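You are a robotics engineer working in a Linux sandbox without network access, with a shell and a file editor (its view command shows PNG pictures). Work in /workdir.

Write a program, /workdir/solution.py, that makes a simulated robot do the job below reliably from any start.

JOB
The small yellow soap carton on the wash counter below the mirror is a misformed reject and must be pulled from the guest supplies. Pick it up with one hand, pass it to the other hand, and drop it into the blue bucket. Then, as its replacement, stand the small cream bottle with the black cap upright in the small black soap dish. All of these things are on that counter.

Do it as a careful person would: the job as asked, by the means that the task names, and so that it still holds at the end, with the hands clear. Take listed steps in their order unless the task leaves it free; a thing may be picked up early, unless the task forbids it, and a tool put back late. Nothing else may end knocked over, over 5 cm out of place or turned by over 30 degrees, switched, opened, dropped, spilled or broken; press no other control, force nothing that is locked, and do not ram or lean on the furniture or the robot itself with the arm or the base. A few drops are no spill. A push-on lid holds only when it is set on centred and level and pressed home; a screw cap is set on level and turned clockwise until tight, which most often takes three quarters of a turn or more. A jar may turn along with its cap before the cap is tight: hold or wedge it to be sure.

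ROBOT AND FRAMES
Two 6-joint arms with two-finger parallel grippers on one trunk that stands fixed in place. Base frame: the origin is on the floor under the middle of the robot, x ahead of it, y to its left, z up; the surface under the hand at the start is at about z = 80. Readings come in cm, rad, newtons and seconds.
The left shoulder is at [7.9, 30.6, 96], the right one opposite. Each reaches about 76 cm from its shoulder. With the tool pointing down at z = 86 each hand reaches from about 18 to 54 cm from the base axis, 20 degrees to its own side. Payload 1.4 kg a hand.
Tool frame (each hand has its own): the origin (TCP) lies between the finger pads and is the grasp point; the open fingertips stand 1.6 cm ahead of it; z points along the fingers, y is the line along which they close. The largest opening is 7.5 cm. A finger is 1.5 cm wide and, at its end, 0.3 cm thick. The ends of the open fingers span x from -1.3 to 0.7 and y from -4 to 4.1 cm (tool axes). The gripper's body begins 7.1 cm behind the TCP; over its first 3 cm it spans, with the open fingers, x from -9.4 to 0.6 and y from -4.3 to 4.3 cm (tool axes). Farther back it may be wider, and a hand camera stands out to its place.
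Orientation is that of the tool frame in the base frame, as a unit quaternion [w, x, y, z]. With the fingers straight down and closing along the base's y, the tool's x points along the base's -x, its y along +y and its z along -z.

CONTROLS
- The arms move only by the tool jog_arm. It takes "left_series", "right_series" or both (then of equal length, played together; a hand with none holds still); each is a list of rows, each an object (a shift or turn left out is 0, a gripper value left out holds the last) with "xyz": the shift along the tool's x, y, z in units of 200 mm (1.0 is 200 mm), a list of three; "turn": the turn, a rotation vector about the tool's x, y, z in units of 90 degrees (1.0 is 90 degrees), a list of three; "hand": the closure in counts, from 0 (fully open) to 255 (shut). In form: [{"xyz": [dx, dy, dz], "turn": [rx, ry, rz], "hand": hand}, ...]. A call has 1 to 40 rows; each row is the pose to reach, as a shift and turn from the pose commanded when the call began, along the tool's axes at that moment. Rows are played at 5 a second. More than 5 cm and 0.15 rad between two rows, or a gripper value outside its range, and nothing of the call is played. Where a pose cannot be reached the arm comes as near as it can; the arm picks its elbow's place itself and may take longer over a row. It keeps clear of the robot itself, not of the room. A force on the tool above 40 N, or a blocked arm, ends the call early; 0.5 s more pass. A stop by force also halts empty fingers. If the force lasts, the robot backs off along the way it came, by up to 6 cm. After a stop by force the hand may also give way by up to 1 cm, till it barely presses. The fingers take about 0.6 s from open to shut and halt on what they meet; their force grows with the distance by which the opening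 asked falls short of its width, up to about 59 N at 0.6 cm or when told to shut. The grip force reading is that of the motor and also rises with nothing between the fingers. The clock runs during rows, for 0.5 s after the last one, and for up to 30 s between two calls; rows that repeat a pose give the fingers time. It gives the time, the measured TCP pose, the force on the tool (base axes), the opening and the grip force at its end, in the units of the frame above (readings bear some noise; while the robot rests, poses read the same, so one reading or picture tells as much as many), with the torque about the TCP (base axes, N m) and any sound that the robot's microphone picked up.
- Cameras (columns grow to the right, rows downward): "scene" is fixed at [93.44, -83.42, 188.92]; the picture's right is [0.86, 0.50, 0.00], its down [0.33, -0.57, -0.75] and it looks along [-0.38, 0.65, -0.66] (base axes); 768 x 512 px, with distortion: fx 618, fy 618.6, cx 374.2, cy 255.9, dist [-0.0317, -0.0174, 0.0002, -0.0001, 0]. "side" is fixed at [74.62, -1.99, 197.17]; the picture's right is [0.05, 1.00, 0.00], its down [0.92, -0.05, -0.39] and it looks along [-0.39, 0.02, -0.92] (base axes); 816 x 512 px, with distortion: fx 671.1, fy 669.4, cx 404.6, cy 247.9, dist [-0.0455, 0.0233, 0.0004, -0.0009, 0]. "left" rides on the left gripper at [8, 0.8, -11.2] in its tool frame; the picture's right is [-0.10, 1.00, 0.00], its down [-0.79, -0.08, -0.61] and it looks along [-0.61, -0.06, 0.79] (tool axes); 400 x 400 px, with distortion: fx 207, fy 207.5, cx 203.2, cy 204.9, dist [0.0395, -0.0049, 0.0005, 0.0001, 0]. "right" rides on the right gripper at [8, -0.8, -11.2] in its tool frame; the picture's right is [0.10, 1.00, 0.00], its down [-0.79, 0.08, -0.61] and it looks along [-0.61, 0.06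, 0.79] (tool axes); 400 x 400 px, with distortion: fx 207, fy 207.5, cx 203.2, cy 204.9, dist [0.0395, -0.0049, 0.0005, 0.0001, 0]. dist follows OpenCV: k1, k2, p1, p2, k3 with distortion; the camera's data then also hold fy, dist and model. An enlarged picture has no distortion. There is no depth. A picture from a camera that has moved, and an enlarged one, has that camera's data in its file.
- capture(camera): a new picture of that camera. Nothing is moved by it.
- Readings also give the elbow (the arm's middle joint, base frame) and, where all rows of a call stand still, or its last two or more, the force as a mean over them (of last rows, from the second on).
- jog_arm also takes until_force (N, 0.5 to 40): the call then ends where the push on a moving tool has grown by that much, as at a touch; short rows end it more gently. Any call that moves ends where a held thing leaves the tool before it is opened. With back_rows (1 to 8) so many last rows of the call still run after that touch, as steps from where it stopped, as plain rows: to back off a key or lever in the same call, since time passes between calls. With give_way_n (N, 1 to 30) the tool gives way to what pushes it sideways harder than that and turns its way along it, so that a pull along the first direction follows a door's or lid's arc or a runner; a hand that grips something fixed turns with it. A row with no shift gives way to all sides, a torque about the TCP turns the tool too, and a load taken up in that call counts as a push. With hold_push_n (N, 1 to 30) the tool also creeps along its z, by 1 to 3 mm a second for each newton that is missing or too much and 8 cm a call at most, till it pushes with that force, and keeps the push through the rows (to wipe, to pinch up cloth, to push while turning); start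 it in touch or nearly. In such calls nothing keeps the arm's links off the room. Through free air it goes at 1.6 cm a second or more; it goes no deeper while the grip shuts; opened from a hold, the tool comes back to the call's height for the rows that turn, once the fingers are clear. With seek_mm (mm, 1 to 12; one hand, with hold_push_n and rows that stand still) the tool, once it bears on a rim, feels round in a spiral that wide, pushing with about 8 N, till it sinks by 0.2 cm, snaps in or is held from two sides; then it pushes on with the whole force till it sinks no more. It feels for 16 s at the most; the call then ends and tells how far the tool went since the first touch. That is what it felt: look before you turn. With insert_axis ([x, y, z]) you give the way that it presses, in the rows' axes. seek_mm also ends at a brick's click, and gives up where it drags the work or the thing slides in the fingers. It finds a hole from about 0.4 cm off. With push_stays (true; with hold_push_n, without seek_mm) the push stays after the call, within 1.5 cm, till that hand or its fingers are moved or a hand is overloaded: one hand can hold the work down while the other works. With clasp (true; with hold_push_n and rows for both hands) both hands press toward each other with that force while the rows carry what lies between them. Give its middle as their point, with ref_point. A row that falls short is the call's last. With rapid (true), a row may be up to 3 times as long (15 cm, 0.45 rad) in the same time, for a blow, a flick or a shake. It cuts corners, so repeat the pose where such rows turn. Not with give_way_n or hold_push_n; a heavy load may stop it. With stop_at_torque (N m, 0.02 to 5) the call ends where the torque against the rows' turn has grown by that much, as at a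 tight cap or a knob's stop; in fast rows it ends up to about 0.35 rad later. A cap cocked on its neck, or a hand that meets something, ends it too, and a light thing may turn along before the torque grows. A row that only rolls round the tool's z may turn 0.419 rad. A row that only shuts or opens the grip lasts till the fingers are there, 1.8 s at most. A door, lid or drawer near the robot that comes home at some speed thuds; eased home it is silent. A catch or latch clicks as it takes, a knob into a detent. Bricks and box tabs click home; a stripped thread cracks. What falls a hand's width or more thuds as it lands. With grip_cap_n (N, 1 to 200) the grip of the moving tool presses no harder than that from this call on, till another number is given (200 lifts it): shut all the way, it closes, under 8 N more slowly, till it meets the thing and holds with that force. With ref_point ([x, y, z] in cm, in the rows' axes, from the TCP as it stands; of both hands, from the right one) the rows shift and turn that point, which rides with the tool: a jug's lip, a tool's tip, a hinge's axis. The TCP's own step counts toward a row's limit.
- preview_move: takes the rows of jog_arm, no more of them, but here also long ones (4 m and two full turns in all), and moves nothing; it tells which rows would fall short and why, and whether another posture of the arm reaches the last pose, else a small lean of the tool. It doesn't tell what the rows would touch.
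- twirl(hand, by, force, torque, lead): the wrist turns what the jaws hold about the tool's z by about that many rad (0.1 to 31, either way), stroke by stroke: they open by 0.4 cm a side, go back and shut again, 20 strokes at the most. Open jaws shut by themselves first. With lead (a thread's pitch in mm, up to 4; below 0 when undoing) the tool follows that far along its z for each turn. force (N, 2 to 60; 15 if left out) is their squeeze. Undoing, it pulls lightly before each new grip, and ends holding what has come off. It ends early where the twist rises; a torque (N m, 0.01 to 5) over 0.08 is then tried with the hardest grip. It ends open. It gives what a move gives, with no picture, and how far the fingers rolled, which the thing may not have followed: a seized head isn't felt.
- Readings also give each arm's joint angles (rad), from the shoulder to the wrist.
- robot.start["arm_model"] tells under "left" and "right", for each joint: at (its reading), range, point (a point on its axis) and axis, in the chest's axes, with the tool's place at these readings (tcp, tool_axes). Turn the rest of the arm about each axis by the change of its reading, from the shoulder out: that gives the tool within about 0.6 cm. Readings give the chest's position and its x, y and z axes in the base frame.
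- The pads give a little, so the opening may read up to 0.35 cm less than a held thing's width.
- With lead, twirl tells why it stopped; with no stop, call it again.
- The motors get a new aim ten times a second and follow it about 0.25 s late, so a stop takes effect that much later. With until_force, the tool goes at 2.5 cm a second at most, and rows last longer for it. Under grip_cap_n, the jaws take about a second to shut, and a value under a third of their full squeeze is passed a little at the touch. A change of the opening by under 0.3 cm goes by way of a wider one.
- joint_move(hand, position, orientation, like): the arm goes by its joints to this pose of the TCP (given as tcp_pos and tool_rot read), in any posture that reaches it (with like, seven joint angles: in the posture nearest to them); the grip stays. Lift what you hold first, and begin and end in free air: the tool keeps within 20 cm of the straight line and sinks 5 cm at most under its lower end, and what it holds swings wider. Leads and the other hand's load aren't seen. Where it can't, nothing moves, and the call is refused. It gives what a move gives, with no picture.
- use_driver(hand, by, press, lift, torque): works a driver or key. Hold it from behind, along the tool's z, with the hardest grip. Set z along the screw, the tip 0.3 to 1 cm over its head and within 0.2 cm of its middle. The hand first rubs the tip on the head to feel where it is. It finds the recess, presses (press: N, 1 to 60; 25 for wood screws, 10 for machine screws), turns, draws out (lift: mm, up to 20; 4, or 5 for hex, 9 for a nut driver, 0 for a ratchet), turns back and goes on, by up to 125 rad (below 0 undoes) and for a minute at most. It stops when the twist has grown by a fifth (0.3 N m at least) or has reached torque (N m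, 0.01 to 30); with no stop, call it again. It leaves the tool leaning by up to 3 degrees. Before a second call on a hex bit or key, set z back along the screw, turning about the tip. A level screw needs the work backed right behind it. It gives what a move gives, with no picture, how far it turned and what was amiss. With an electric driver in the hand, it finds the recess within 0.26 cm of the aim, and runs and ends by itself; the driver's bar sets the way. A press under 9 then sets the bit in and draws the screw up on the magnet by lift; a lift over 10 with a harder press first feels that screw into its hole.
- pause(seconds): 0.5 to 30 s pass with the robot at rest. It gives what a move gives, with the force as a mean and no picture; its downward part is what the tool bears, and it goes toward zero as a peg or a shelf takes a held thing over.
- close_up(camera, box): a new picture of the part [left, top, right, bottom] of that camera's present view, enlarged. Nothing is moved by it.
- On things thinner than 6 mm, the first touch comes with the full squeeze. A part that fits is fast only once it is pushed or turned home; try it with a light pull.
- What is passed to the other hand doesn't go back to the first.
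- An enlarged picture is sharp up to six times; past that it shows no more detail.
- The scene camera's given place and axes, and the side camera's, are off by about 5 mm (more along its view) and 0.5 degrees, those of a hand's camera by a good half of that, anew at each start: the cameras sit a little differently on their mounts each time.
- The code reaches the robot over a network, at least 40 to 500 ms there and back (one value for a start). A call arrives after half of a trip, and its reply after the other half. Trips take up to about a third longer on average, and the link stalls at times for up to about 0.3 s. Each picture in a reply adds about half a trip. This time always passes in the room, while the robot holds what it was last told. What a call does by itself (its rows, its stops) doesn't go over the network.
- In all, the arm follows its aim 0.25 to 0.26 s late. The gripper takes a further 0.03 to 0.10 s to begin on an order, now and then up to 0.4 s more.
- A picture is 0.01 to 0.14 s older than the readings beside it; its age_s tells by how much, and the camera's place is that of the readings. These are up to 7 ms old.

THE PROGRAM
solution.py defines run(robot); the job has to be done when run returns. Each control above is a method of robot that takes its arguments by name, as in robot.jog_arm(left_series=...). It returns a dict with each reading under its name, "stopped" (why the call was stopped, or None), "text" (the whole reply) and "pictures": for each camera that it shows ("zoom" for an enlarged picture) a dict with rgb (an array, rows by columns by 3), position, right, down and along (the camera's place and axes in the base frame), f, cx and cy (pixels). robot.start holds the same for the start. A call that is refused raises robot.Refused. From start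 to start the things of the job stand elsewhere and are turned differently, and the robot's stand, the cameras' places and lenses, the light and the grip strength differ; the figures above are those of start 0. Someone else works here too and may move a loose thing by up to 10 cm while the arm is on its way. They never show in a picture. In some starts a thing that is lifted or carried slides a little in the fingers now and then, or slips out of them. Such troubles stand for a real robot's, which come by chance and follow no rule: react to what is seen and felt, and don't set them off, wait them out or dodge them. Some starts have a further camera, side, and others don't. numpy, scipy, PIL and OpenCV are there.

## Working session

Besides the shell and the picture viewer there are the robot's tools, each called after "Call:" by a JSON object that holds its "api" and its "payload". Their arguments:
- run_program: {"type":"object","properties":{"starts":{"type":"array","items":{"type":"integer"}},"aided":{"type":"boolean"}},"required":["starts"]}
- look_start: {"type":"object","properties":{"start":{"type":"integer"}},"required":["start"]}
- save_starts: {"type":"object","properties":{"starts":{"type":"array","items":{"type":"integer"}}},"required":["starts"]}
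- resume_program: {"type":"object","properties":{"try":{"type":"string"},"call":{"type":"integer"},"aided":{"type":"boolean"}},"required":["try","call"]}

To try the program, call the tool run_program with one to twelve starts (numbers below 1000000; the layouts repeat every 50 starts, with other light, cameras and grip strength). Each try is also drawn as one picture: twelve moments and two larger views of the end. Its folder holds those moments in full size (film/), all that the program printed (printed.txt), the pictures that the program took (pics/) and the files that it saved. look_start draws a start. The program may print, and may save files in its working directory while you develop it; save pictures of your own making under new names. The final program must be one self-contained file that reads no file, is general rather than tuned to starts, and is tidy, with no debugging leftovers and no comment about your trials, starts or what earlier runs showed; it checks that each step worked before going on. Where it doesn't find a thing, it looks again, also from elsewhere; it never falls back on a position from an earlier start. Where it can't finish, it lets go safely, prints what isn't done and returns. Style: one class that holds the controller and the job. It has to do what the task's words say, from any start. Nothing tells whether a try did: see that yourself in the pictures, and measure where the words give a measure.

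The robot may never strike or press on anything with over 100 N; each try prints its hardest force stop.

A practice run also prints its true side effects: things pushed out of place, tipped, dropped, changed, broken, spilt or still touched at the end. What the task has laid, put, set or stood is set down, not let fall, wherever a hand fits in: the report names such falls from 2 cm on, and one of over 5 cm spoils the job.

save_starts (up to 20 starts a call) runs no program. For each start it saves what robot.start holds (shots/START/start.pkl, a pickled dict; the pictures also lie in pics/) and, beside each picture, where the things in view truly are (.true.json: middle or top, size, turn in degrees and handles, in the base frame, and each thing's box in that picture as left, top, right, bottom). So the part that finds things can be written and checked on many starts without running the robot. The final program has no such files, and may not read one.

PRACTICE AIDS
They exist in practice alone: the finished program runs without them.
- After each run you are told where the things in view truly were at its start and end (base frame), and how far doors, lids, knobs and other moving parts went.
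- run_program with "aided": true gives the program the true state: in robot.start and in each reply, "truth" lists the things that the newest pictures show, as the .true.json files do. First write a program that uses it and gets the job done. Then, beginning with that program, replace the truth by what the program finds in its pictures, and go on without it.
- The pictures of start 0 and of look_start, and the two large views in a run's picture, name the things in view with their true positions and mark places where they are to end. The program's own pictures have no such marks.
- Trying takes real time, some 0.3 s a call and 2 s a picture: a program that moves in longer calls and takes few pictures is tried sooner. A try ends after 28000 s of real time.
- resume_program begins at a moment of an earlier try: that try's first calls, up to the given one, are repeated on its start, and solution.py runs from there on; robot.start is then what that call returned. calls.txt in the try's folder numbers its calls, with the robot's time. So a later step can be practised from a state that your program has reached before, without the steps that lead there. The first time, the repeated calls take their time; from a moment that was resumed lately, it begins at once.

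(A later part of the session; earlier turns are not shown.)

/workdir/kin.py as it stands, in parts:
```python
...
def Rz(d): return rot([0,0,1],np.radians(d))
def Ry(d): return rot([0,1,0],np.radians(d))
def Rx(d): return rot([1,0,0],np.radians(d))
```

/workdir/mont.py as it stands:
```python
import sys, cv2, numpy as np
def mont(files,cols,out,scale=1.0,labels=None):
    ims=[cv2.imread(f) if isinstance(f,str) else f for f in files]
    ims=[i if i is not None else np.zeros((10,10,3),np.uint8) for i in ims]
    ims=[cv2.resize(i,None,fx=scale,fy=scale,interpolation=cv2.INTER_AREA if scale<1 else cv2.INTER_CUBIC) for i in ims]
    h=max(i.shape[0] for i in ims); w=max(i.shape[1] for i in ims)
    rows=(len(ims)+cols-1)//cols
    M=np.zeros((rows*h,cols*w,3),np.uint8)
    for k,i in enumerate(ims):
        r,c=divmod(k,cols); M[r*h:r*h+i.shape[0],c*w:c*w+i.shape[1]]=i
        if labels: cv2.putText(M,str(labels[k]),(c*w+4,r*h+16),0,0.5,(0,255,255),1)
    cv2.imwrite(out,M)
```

View /workdir/v/m1.png

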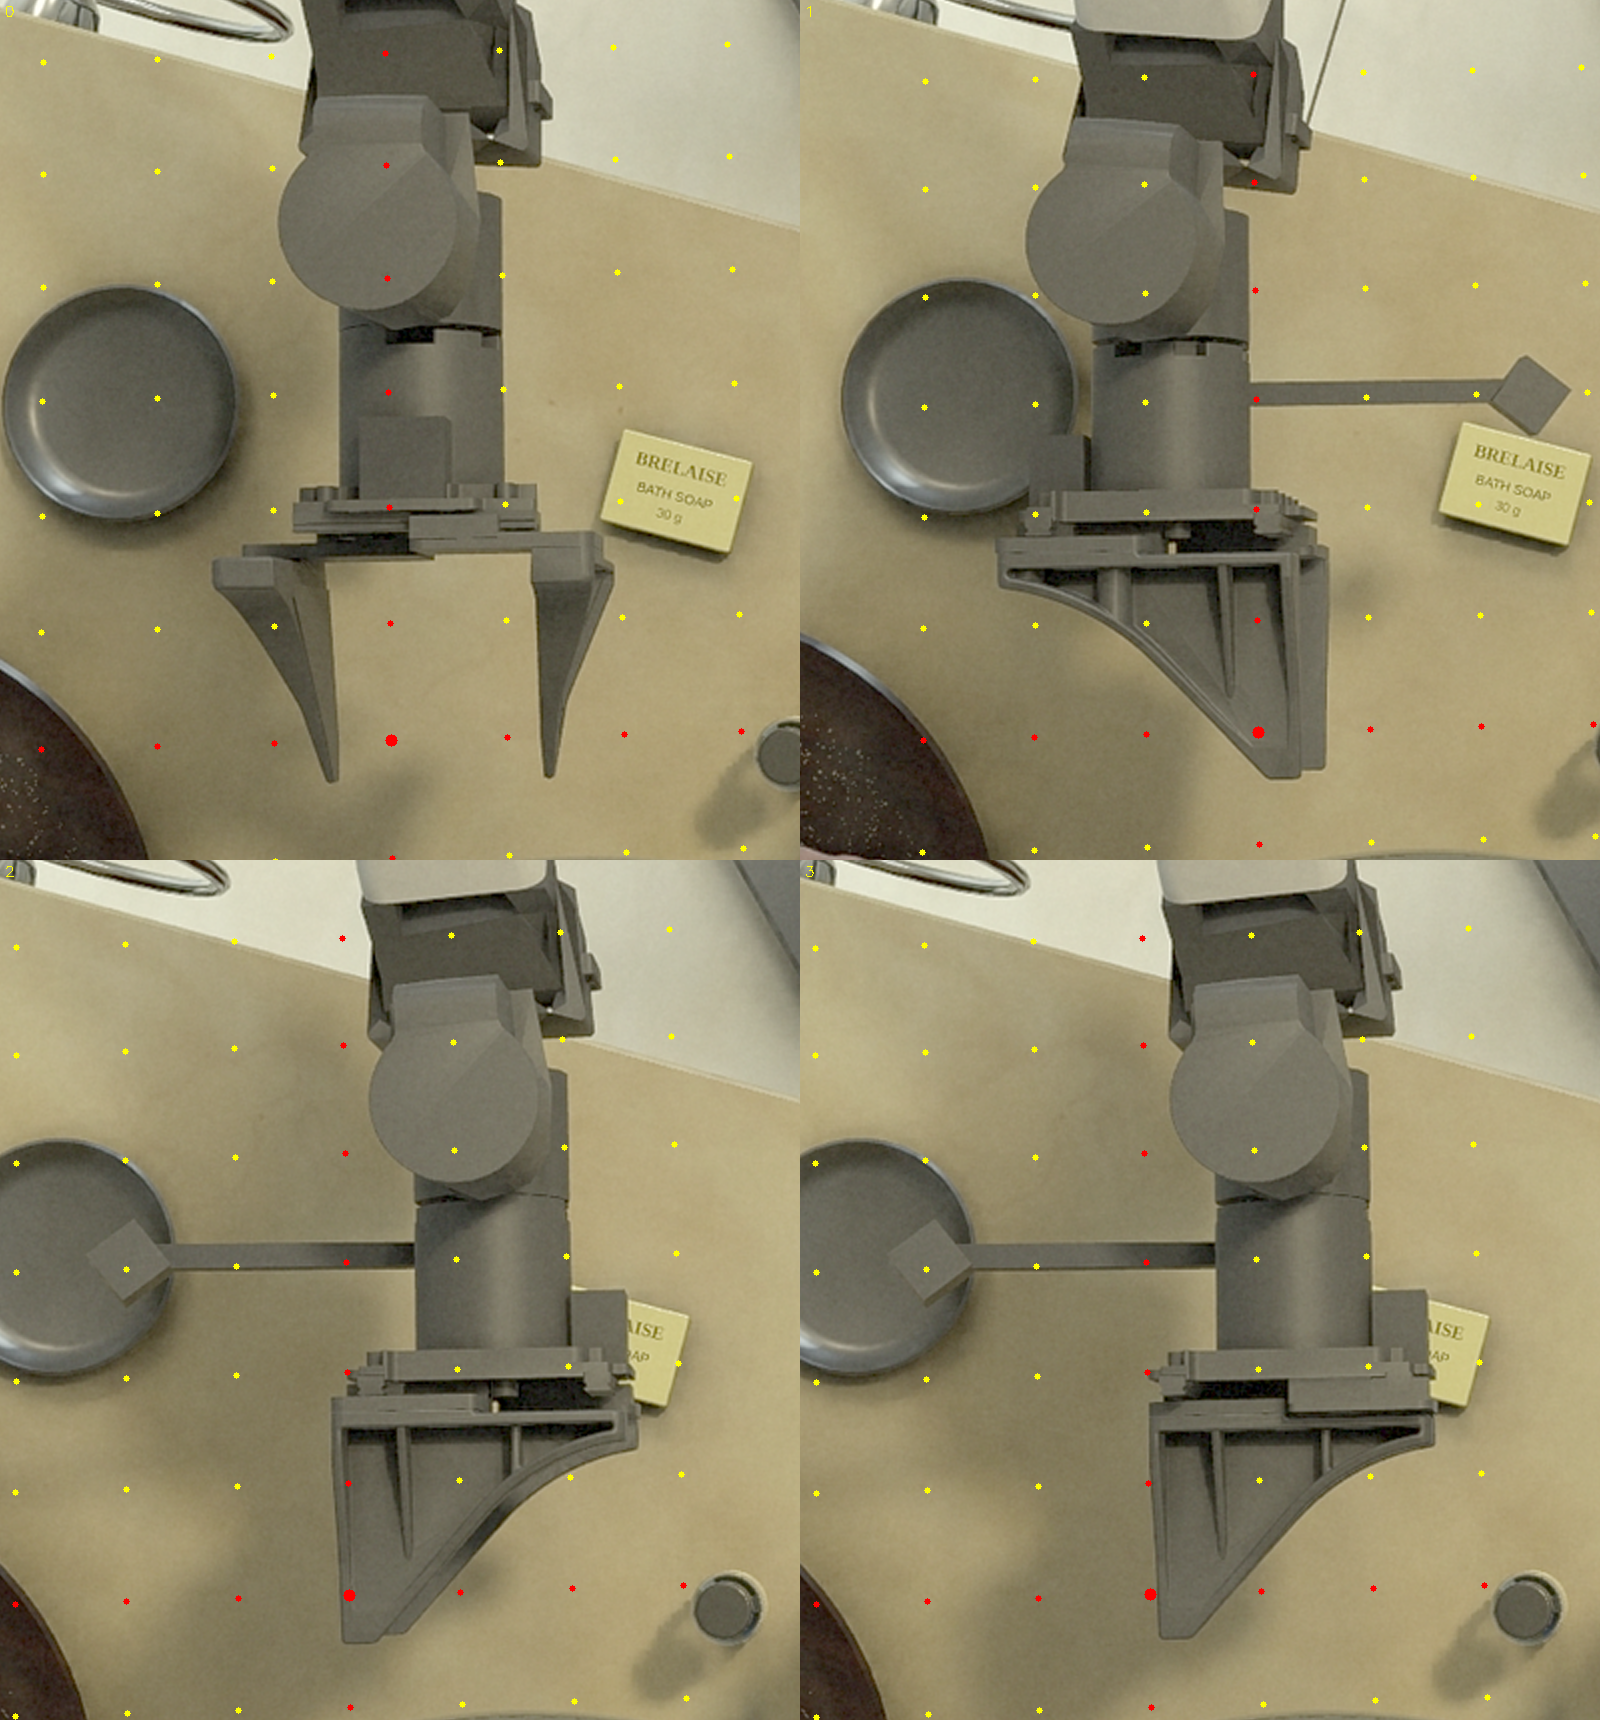

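View /workdir/v/m2.png

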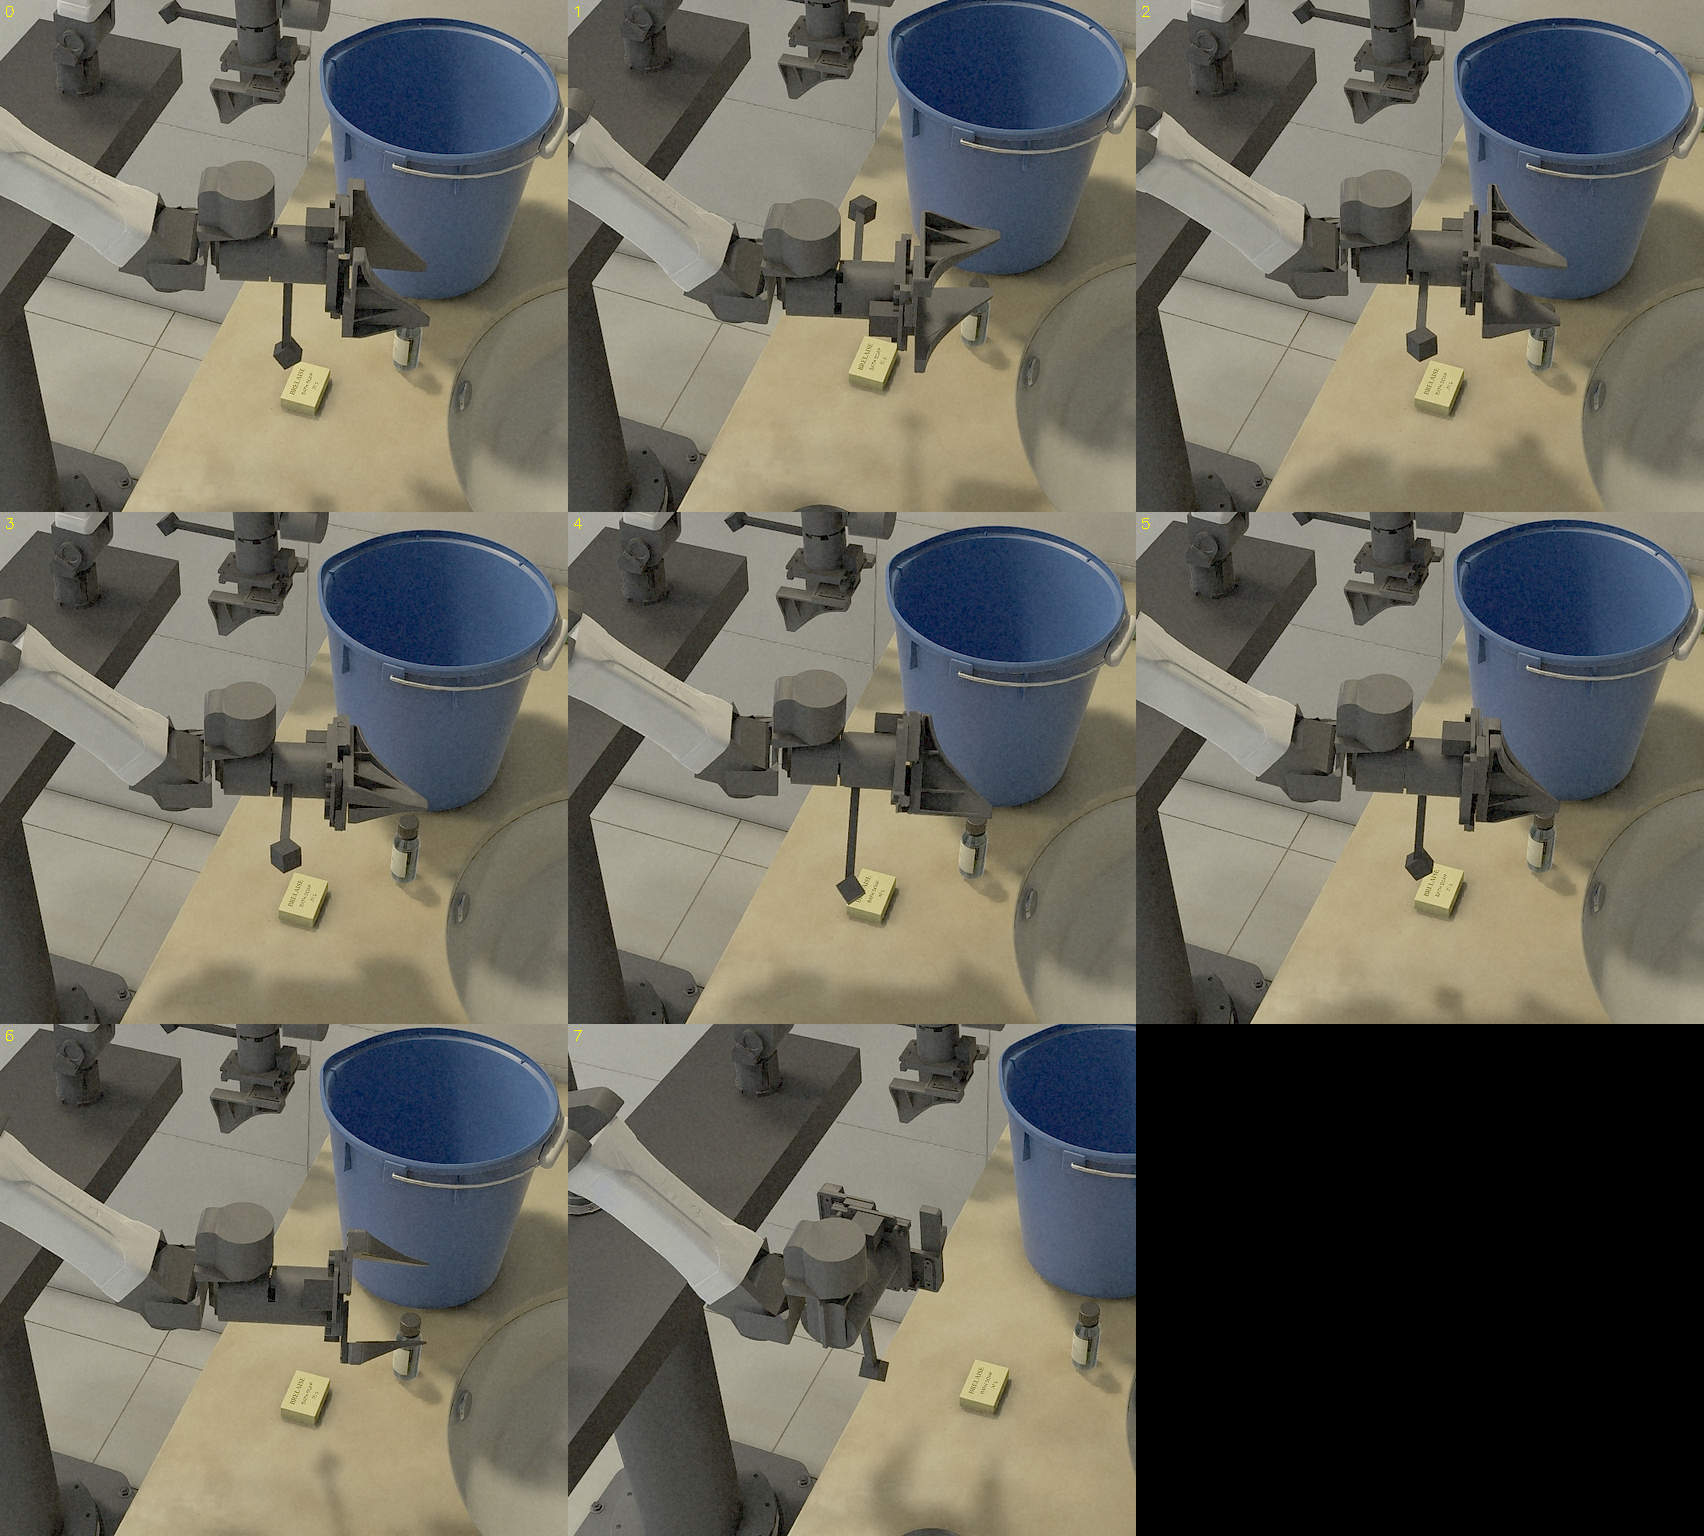

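View /workdir/v/m3.png

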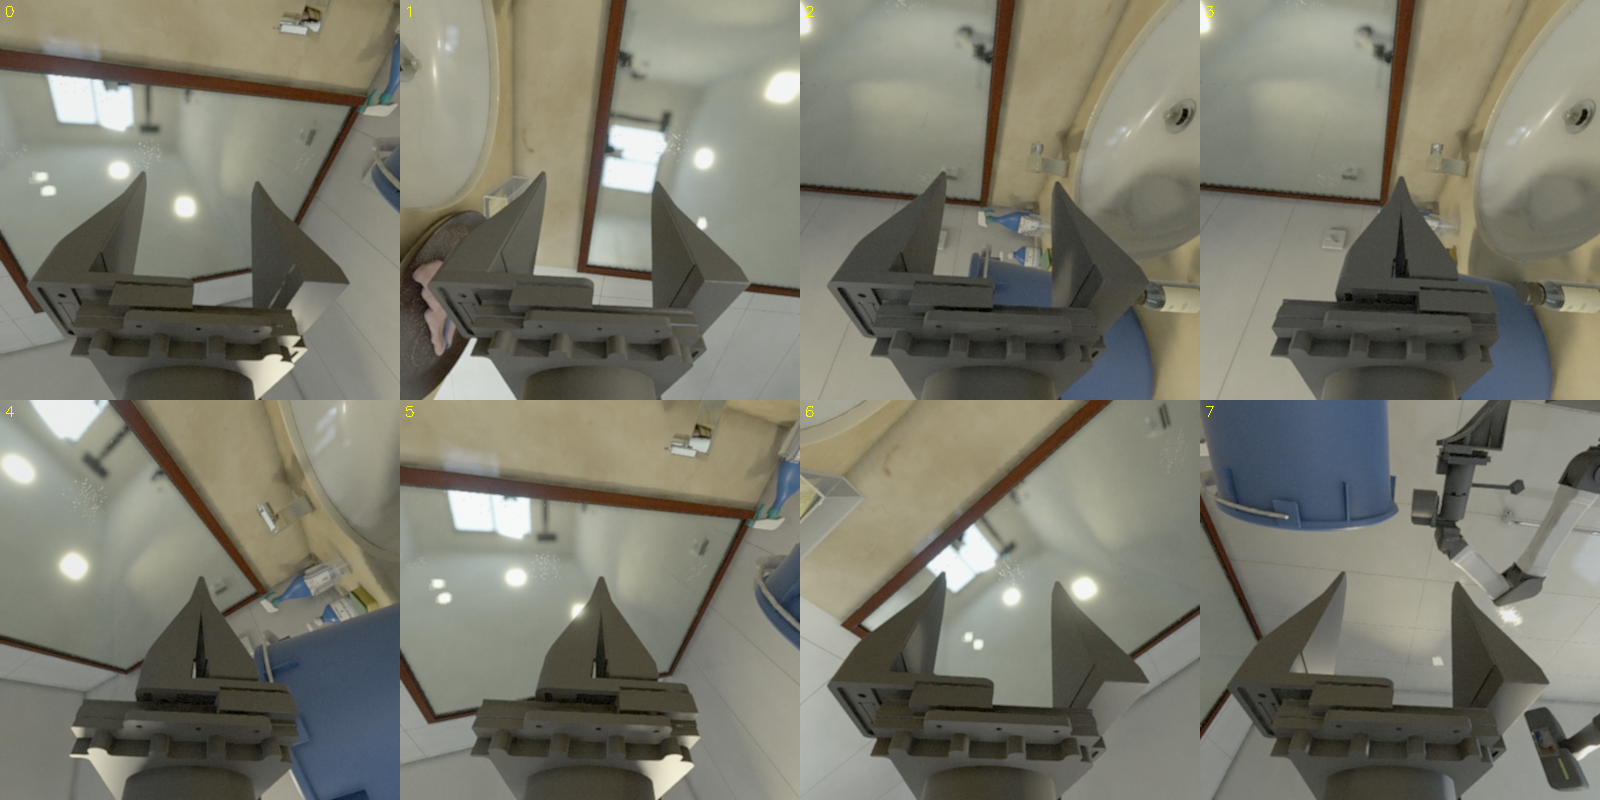

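```bash
cd /workdir
cat > geo.py <<'E'
import numpy as np
from scipy.spatial.transform import Rotation

COUNTER = 80.0
UP = np.array([0.0, 0.0, 1.0])
SIGN = {"left": 1.0, "right": -1.0}
LIMITS = np.array([[-2.5, 2.5], [-1.536, 2.059], [0.35, 3.054], [-1.536, 1.536], [-1.536, 1.536], [-2.059, 2.059]])
UPPER_ARM, FOREARM, FOREARM_BEND, WRIST_LINK = 26.4, 25.23, 0.2403, 7.4
WRIST_TO_TCP = np.array([4.4, 0.0, 16.62])

def turn(axis, angle):
    angle = np.asarray(angle, float)
    i = "xyz".index(axis); j, k = (i + 1) % 3, (i + 2) % 3
    R = np.zeros(angle.shape + (3, 3))
    R[..., i, i] = 1.0
    R[..., j, j] = R[..., k, k] = np.cos(angle)
    R[..., k, j] = np.sin(angle)
    R[..., j, k] = -R[..., k, j]
    return R

def tool_frame(heading, pitch, roll=0.0):
    return turn("z", heading) @ turn("y", np.pi - np.asarray(pitch)) @ turn("z", roll)

def shoulder(side):
    return np.array([6.0, 30.0 * SIGN[side], 96.0])

def forward(side, q):
    yaw = turn("z", q[..., 0])
    upper = yaw @ turn("y", q[..., 1])
    fore = yaw @ turn("y", q[..., 1] + q[..., 2] - FOREARM_BEND)
    link = yaw @ turn("y", q[..., 1:4].sum(-1))
    root = shoulder(side) + 2.0 * yaw[..., 0]
    elbow = root + UPPER_ARM * upper[..., 2]
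    wrist = elbow + FOREARM * fore[..., 2]
    R = link @ turn("x", q[..., 4]) @ turn("z", q[..., 5])
    p = wrist + WRIST_LINK * link[..., 2] + R @ WRIST_TO_TCP
    return p, R, (root, elbow, wrist, link)

def inverse(side, p, R):
    w = p - R @ WRIST_TO_TCP - shoulder(side)
    yaw = np.arctan2(w[..., 1], w[..., 0])
    M = turn("z", -yaw) @ R
    pitch = np.arctan2(M[..., 0, 2], M[..., 2, 2]) % (2 * np.pi)
    r = np.hypot(w[..., 0], w[..., 1]) - 2.0 - WRIST_LINK * np.sin(pitch)
    z = w[..., 2] - WRIST_LINK * np.cos(pitch)
    bend = np.arccos(np.clip((r * r + z * z - UPPER_ARM ** 2 - FOREARM ** 2) / (2 * UPPER_ARM * FOREARM), -1, 1))
    lift = np.arctan2(r, z) - np.arctan2(FOREARM * np.sin(bend), UPPER_ARM + FOREARM * np.cos(bend))
    elbow = bend + FOREARM_BEND
    return np.stack([yaw, lift, elbow, pitch - lift - elbow, -np.arcsin(np.clip(M[..., 1, 2], -1, 1)),
                     np.arctan2(M[..., 1, 0], M[..., 1, 1])], -1)

def slack(q):
    return np.minimum(q - LIMITS[:, 0], LIMITS[:, 1] - q).min(-1)

def hand_balls(opening):
    finger = [(0.0, 0.15, 1.1, 0.55), (-0.4, 0.3, 0.0, 0.95), (-0.4, 0.7, -1.7, 1.0), (-2.1, 0.7, -1.7, 1.0),
              (-0.7, 1.1, -3.6, 1.3), (-3.4, 1.1, -3.6, 1.3), (-0.9, 1.5, -5.9, 1.6), (-3.4, 1.5, -5.9, 1.6),
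              (-5.9, 1.5, -6.0, 1.6), (-8.3, 1.5, -6.4, 1.5)]
    balls = [(x, s * (opening / 2 + y), z, r) for x, y, z, r in finger for s in (-1, 1)]
    balls += [(x, y, -8.0, 1.9) for x in (-1.0, -4.4, -7.8) for y in (-2.8, 0.0, 2.8)]
    balls += [(-4.4, 0.0, z, 3.3) for z in (-10.5, -13.5, -16.6)] + [(-8.2, 0.0, -10.0, 1.9)]
    balls += [(x, 0.0, -12.0, 1.1) for x in (0.0, 2.0, 4.0, 6.0)] + [(8.6, 0.0, -12.0, 2.0)]
    return np.array(balls)

def arm_balls(side, q, opening=7.5):
    p, R, (root, elbow, wrist, link) = forward(side, q)
    hand = hand_balls(opening)
    parts = [p[..., None, :] + hand[:, :3] @ np.swapaxes(R, -1, -2)]
    head = np.array([[-5.6, 0, 7.4], [-2.5, 0, 3.0], [0, 0, 0]])
    parts.append(wrist[..., None, :] + head @ np.swapaxes(link, -1, -2))
    for a, b, steps in ((wrist, elbow, (0.2, 0.4, 0.6, 0.8, 1.0)), (elbow, root, (0.25, 0.5))):
        parts.append(a[..., None, :] + np.array(steps)[:, None] * (b - a)[..., None, :])
    return np.concatenate(parts, -2), np.r_[hand[:, 3], 4.0, 3.8, 4.2, [4.6] * 5, 4.2, 4.2]

def drum(c, xy, r0, r1, h):
    z = c[..., 2] - COUNTER
    side = np.hypot(c[..., 0] - xy[0], c[..., 1] - xy[1]) - (r0 + (r1 - r0) * np.clip(z / h, 0, 1))
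    return np.where((side > 0) & (z > h), np.hypot(side, z - h), np.maximum(side, z - h))
E
cat > lay.py <<'E'
import json,glob,pickle,numpy as np
def layout(s):
    T={}
    for f in glob.glob(f'shots/{s}/pics/*.true.json'):
        for t in json.load(open(f))['things']:
            if 'centre' in t: T[t['name']]=t
    g=lambda n:np.array(T[n]['centre'][:2]+[np.radians(T[n]['yaw'])])
    return dict(carton=g('soap box'),bucket=g('bucket'),bottle=g('shower gel bottle'),dish=g('soap dish'))
def start(s): return pickle.load(open(f'shots/{s}/start.pkl','rb'))
E
cat > feas.py <<'E'
from geo import *
from lay import *
np.set_printoptions(precision=2,suppress=True,linewidth=200)
st=start(3)
R=Rotation.from_quat([0.002,0.71,0.0,0.704]).as_matrix()
q=inverse('right',np.array([50.28,-25.02,111.89]),R); print(q,forward('right',q)[0])
rad=np.radians
def clear(side,q,L,skip,opening=7.5):
    c,r=arm_balls(side,q,opening)
    d=[(c[...,4:,2]-80-r[4:]).min(-1)+1.0]
    for n,(r0,r1,h) in dict(bucket=(10.3,15,26.6),bottle=(1.6,1.6,9.3),dish=(5.4,5.4,1.6),carton=(3.7,3.7,1.7)).items():
        if n not in skip: d.append((drum(c,L[n],r0,r1,h)-r).min(-1))
    return np.min(d,0)
for s in range(20):
    L=layout(s); out=[]
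    for k in (0,1):
        H,P=np.meshgrid(L['carton'][2]+k*np.pi/2+np.array([0,np.pi]),rad(np.arange(0,51,5)));H=H.ravel();P=P.ravel()
        R=tool_frame(H,P); u=np.c_[np.cos(H),np.sin(H),0*H]
        p=np.r_[L['carton'][:2],81.9]-(1.0+1.0*np.sin(P))[:,None]*u
        q=inverse('right',p,R); q2=inverse('right',p+[0,0,6],R)
        ok=(slack(q)>0.12)&(slack(q2)>0.1); cl=np.minimum(clear('right',q,L,['carton']),clear('right',q2,L,['carton']))
        out.append(' '.join(f'{np.degrees(a):.0f}:{c:.1f}' for a,c in zip(P[ok],cl[ok])))
    print(s,'W',out[0],'\n   L',out[1])
    H,P=np.meshgrid(rad(np.arange(-60,100,5)),rad(np.arange(20,71,5)));H=H.ravel();P=P.ravel()
    R=tool_frame(H,P);p=np.r_[L['bottle'][:2],85.3]+0*H[:,None]
    q=inverse('right',p,R);q2=inverse('right',p+[0,0,3],R);ok=(slack(q)>0.12)&(slack(q2)>0.1);cl=clear('right',q,L,['carton','bottle'])
    print('   B',' '.join(f'{np.degrees(a):.0f}:{cl[ok&(P==a)].max():.1f}' for a in np.unique(P[ok])))
E
python3 feas.py
```

```text
[ 0.18 -0.23  2.25 -0.44  0.18  0.  ] [ 50.28 -25.02 111.89]
0 W 0:-1.1 0:-1.9 5:-1.2 5:-0.3 10:-1.8 10:1.3 15:2.1 20:2.1 25:1.5 30:0.8 35:0.1 40:-0.6 45:-1.2 50:-1.8 
   L 5:0.4 10:0.4 15:0.4 20:0.7 25:1.0 30:1.5 35:2.1 40:2.7 45:3.3 50:2.0
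   B 20:7.0 25:7.0 30:7.0 35:6.9 40:6.9 45:6.7 50:5.4 55:4.1 60:2.9 65:1.6 70:0.3
1 W  
   L 20:0.7 25:1.0 30:1.3 35:1.7 40:2.2 45:2.7 50:2.0
   B 40:6.9 45:6.7 50:5.4 55:4.1 60:2.9 65:1.6 70:0.3
2 W 20:-1.3 25:-0.4 30:0.3 35:0.8 40:1.2 45:1.8 50:2.0 
   L 25:0.8 30:0.7 35:0.8 40:0.8 45:0.7 50:0.7
   B 35:2.2 40:3.9 45:5.2 50:5.4 55:4.1 60:2.9 65:1.6 70:0.3
3 W 25:3.6 30:3.6 35:3.5 40:3.5 45:2.8 50:2.0 
   L 15:2.6 20:3.5 25:3.6 30:3.6 35:3.5 40:3.5 45:3.3 50:2.0
   B 45:1.4 50:2.9 55:4.1 60:2.9 65:1.6 70:0.3
4 W 0:3.6 5:3.6 10:3.6 15:3.6 20:3.6 25:3.6 30:3.6 35:3.5 40:3.5 45:3.3 50:2.0 
   L 0:3.6 0:3.6 5:3.6 5:3.6 10:3.6 10:3.6 15:3.6 15:3.6 20:3.6 20:3.6 25:3.6 25:3.6 30:3.6 35:3.5 40:3.5 45:3.3 50:2.0
   B 30:7.0 35:6.9 40:6.9 45:6.7 50:5.4 55:4.1 60:2.9 65:1.6 70:0.3
5 W 20:-0.7 25:-0.4 30:0.1 35:0.6 40:1.2 45:1.9 50:2.0 
   L 35:-1.1 40:-1.8 45:-2.4 50:-3.0
   B 20:0.4 25:3.2 30:4.3 35:5.1 40:5.9 45:6.7 50:5.4 55:4.1 60:2.9 65:1.6 70:0.3
6 W 15:1.6 20:2.1 25:2.6 30:3.1 35:3.5 40:3.5 45:3.3 50:2.0 
   L 
   B 45:2.5 50:3.2 55:4.1 60:2.9 65:1.6 70:0.3
7 W 5:-3.1 10:-1.6 15:0.0 20:1.7 25:3.4 30:3.6 35:3.5 40:3.5 45:3.3 50:2.0 
   L 5:-1.2 10:-1.3 15:-1.2 20:-0.9 25:-0.4 30:0.2 35:1.0 40:1.9 45:2.5 50:2.0
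   B 35:6.9 40:6.9 45:6.7 50:5.4 55:4.1 60:2.9 65:1.6 70:0.3
8 W 10:3.6 15:3.6 20:3.6 25:3.6 30:3.6 35:3.5 40:3.5 45:3.3 50:2.0 
   L 
   B 45:5.6 50:5.4 55:4.1 60:2.9 65:1.6 70:0.3
9 W 0:3.6 0:3.6 5:3.6 5:3.6 10:3.6 10:3.6 15:3.6 15:3.6 20:3.6 20:3.6 25:3.6 30:3.6 35:3.5 40:2.5 45:1.5 50:0.8 
   L 0:3.6 5:3.6 10:3.6 15:3.6 20:3.6 25:3.6 30:3.6 35:3.5 40:3.5 45:3.3 50:2.0
   B 60:2.9 65:1.6 70:0.3
10 W 0:3.6 0:3.6 5:3.6 5:3.6 10:3.6 10:3.6 15:3.6 15:3.6 20:3.6 20:3.6 25:3.6 25:3.6 30:3.6 30:3.6 35:3.5 40:3.5 45:3.3 50:2.0 
   L 0:3.6 5:3.6 10:3.6 15:3.6 20:3.6 25:3.6 30:3.6 35:3.5 40:3.5 45:3.3 50:2.0
   B 50:2.7 55:3.5 60:2.9 65:1.6 70:0.3
11 W 5:3.0 10:3.5 15:3.6 20:3.6 25:3.6 30:3.5 35:3.4 40:3.5 45:3.3 50:2.0 
   L 0:2.1 5:2.8 10:2.8 15:2.8 20:2.8 25:2.8 30:2.8 35:2.9 40:2.9 45:2.9 50:2.0
   B 40:3.0 45:3.1 50:3.2 55:3.2 60:2.9 65:1.6 70:0.3
12 W 0:3.6 5:3.6 10:3.6 15:3.6 20:3.6 25:3.6 30:3.6 35:3.5 40:3.5 45:3.3 50:2.0 
   L 0:3.6 5:3.6 10:3.6 15:3.6 20:3.6 25:3.6 30:3.6 35:3.5 40:3.5 45:3.3 50:2.0
   B 20:5.6 25:5.5 30:5.5 35:6.0 40:6.9 45:6.7 50:5.4 55:4.1 60:2.9 65:1.6 70:0.3
13 W 0:-2.2 5:-1.8 10:-1.2 15:-0.5 20:0.3 25:1.3 30:2.2 35:3.1 40:3.5 45:3.3 50:2.0 
   L 0:-1.2 0:-1.6 5:-1.4 5:-0.2 10:-1.2 10:1.3 15:1.3 20:0.7 25:0.2 30:-0.3 35:-0.7 40:-1.1 45:-1.4 50:-1.5
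   B 20:7.0 25:7.0 30:7.0 35:6.9 40:6.9 45:6.7 50:5.4 55:4.1 60:2.9 65:1.6 70:0.3
14 W 0:3.6 5:3.6 10:3.6 15:3.6 20:3.6 25:3.6 30:3.6 35:3.5 40:3.5 45:3.3 50:2.0 
   L 0:3.4 5:3.6 10:3.6 15:3.6 20:3.6 25:3.6 30:3.6 35:3.5 40:3.5 45:3.3 50:2.0
   B 25:7.0 30:7.0 35:6.9 40:6.9 45:6.7 50:5.4 55:4.1 60:2.9 65:1.6 70:0.3
15 W 0:3.6 5:3.6 10:3.6 15:3.6 20:3.6 25:3.6 30:3.6 35:3.5 40:3.5 45:3.3 50:2.0 
   L 0:3.6 0:3.6 5:3.6 5:3.6 10:3.6 10:3.6 15:3.6 15:3.6 20:3.6 20:3.6 25:3.6 25:3.6 30:3.6 30:3.6 35:3.5 40:3.5 45:3.3 50:2.0
   B 45:0.8 50:1.2 55:1.7 60:1.7 65:1.6 70:0.3
16 W 20:2.4 25:2.5 30:2.7 35:3.1 40:3.5 45:3.3 50:2.0 
   L 25:3.6 30:3.6 35:3.5 40:2.8 45:1.6 50:0.6
   B 40:6.9 45:6.7 50:5.4 55:4.1 60:2.9 65:1.6 70:0.3
17 W 40:3.1 45:3.3 50:2.0 
   L 
   B 35:6.9 40:6.9 45:6.7 50:5.4 55:4.1 60:2.9 65:1.6 70:0.3
18 W  
   L 20:-1.0 25:-0.5 30:0.1 35:0.7 40:1.4 45:2.1 50:2.0
   B 35:2.0 40:2.8 45:4.2 50:4.0 55:4.1 60:2.9 65:1.6 70:0.3
19 W  
   L 35:3.3 40:2.0 45:0.7 50:-0.6
   B 55:4.1 60:2.9 65:1.6 70:0.3
```

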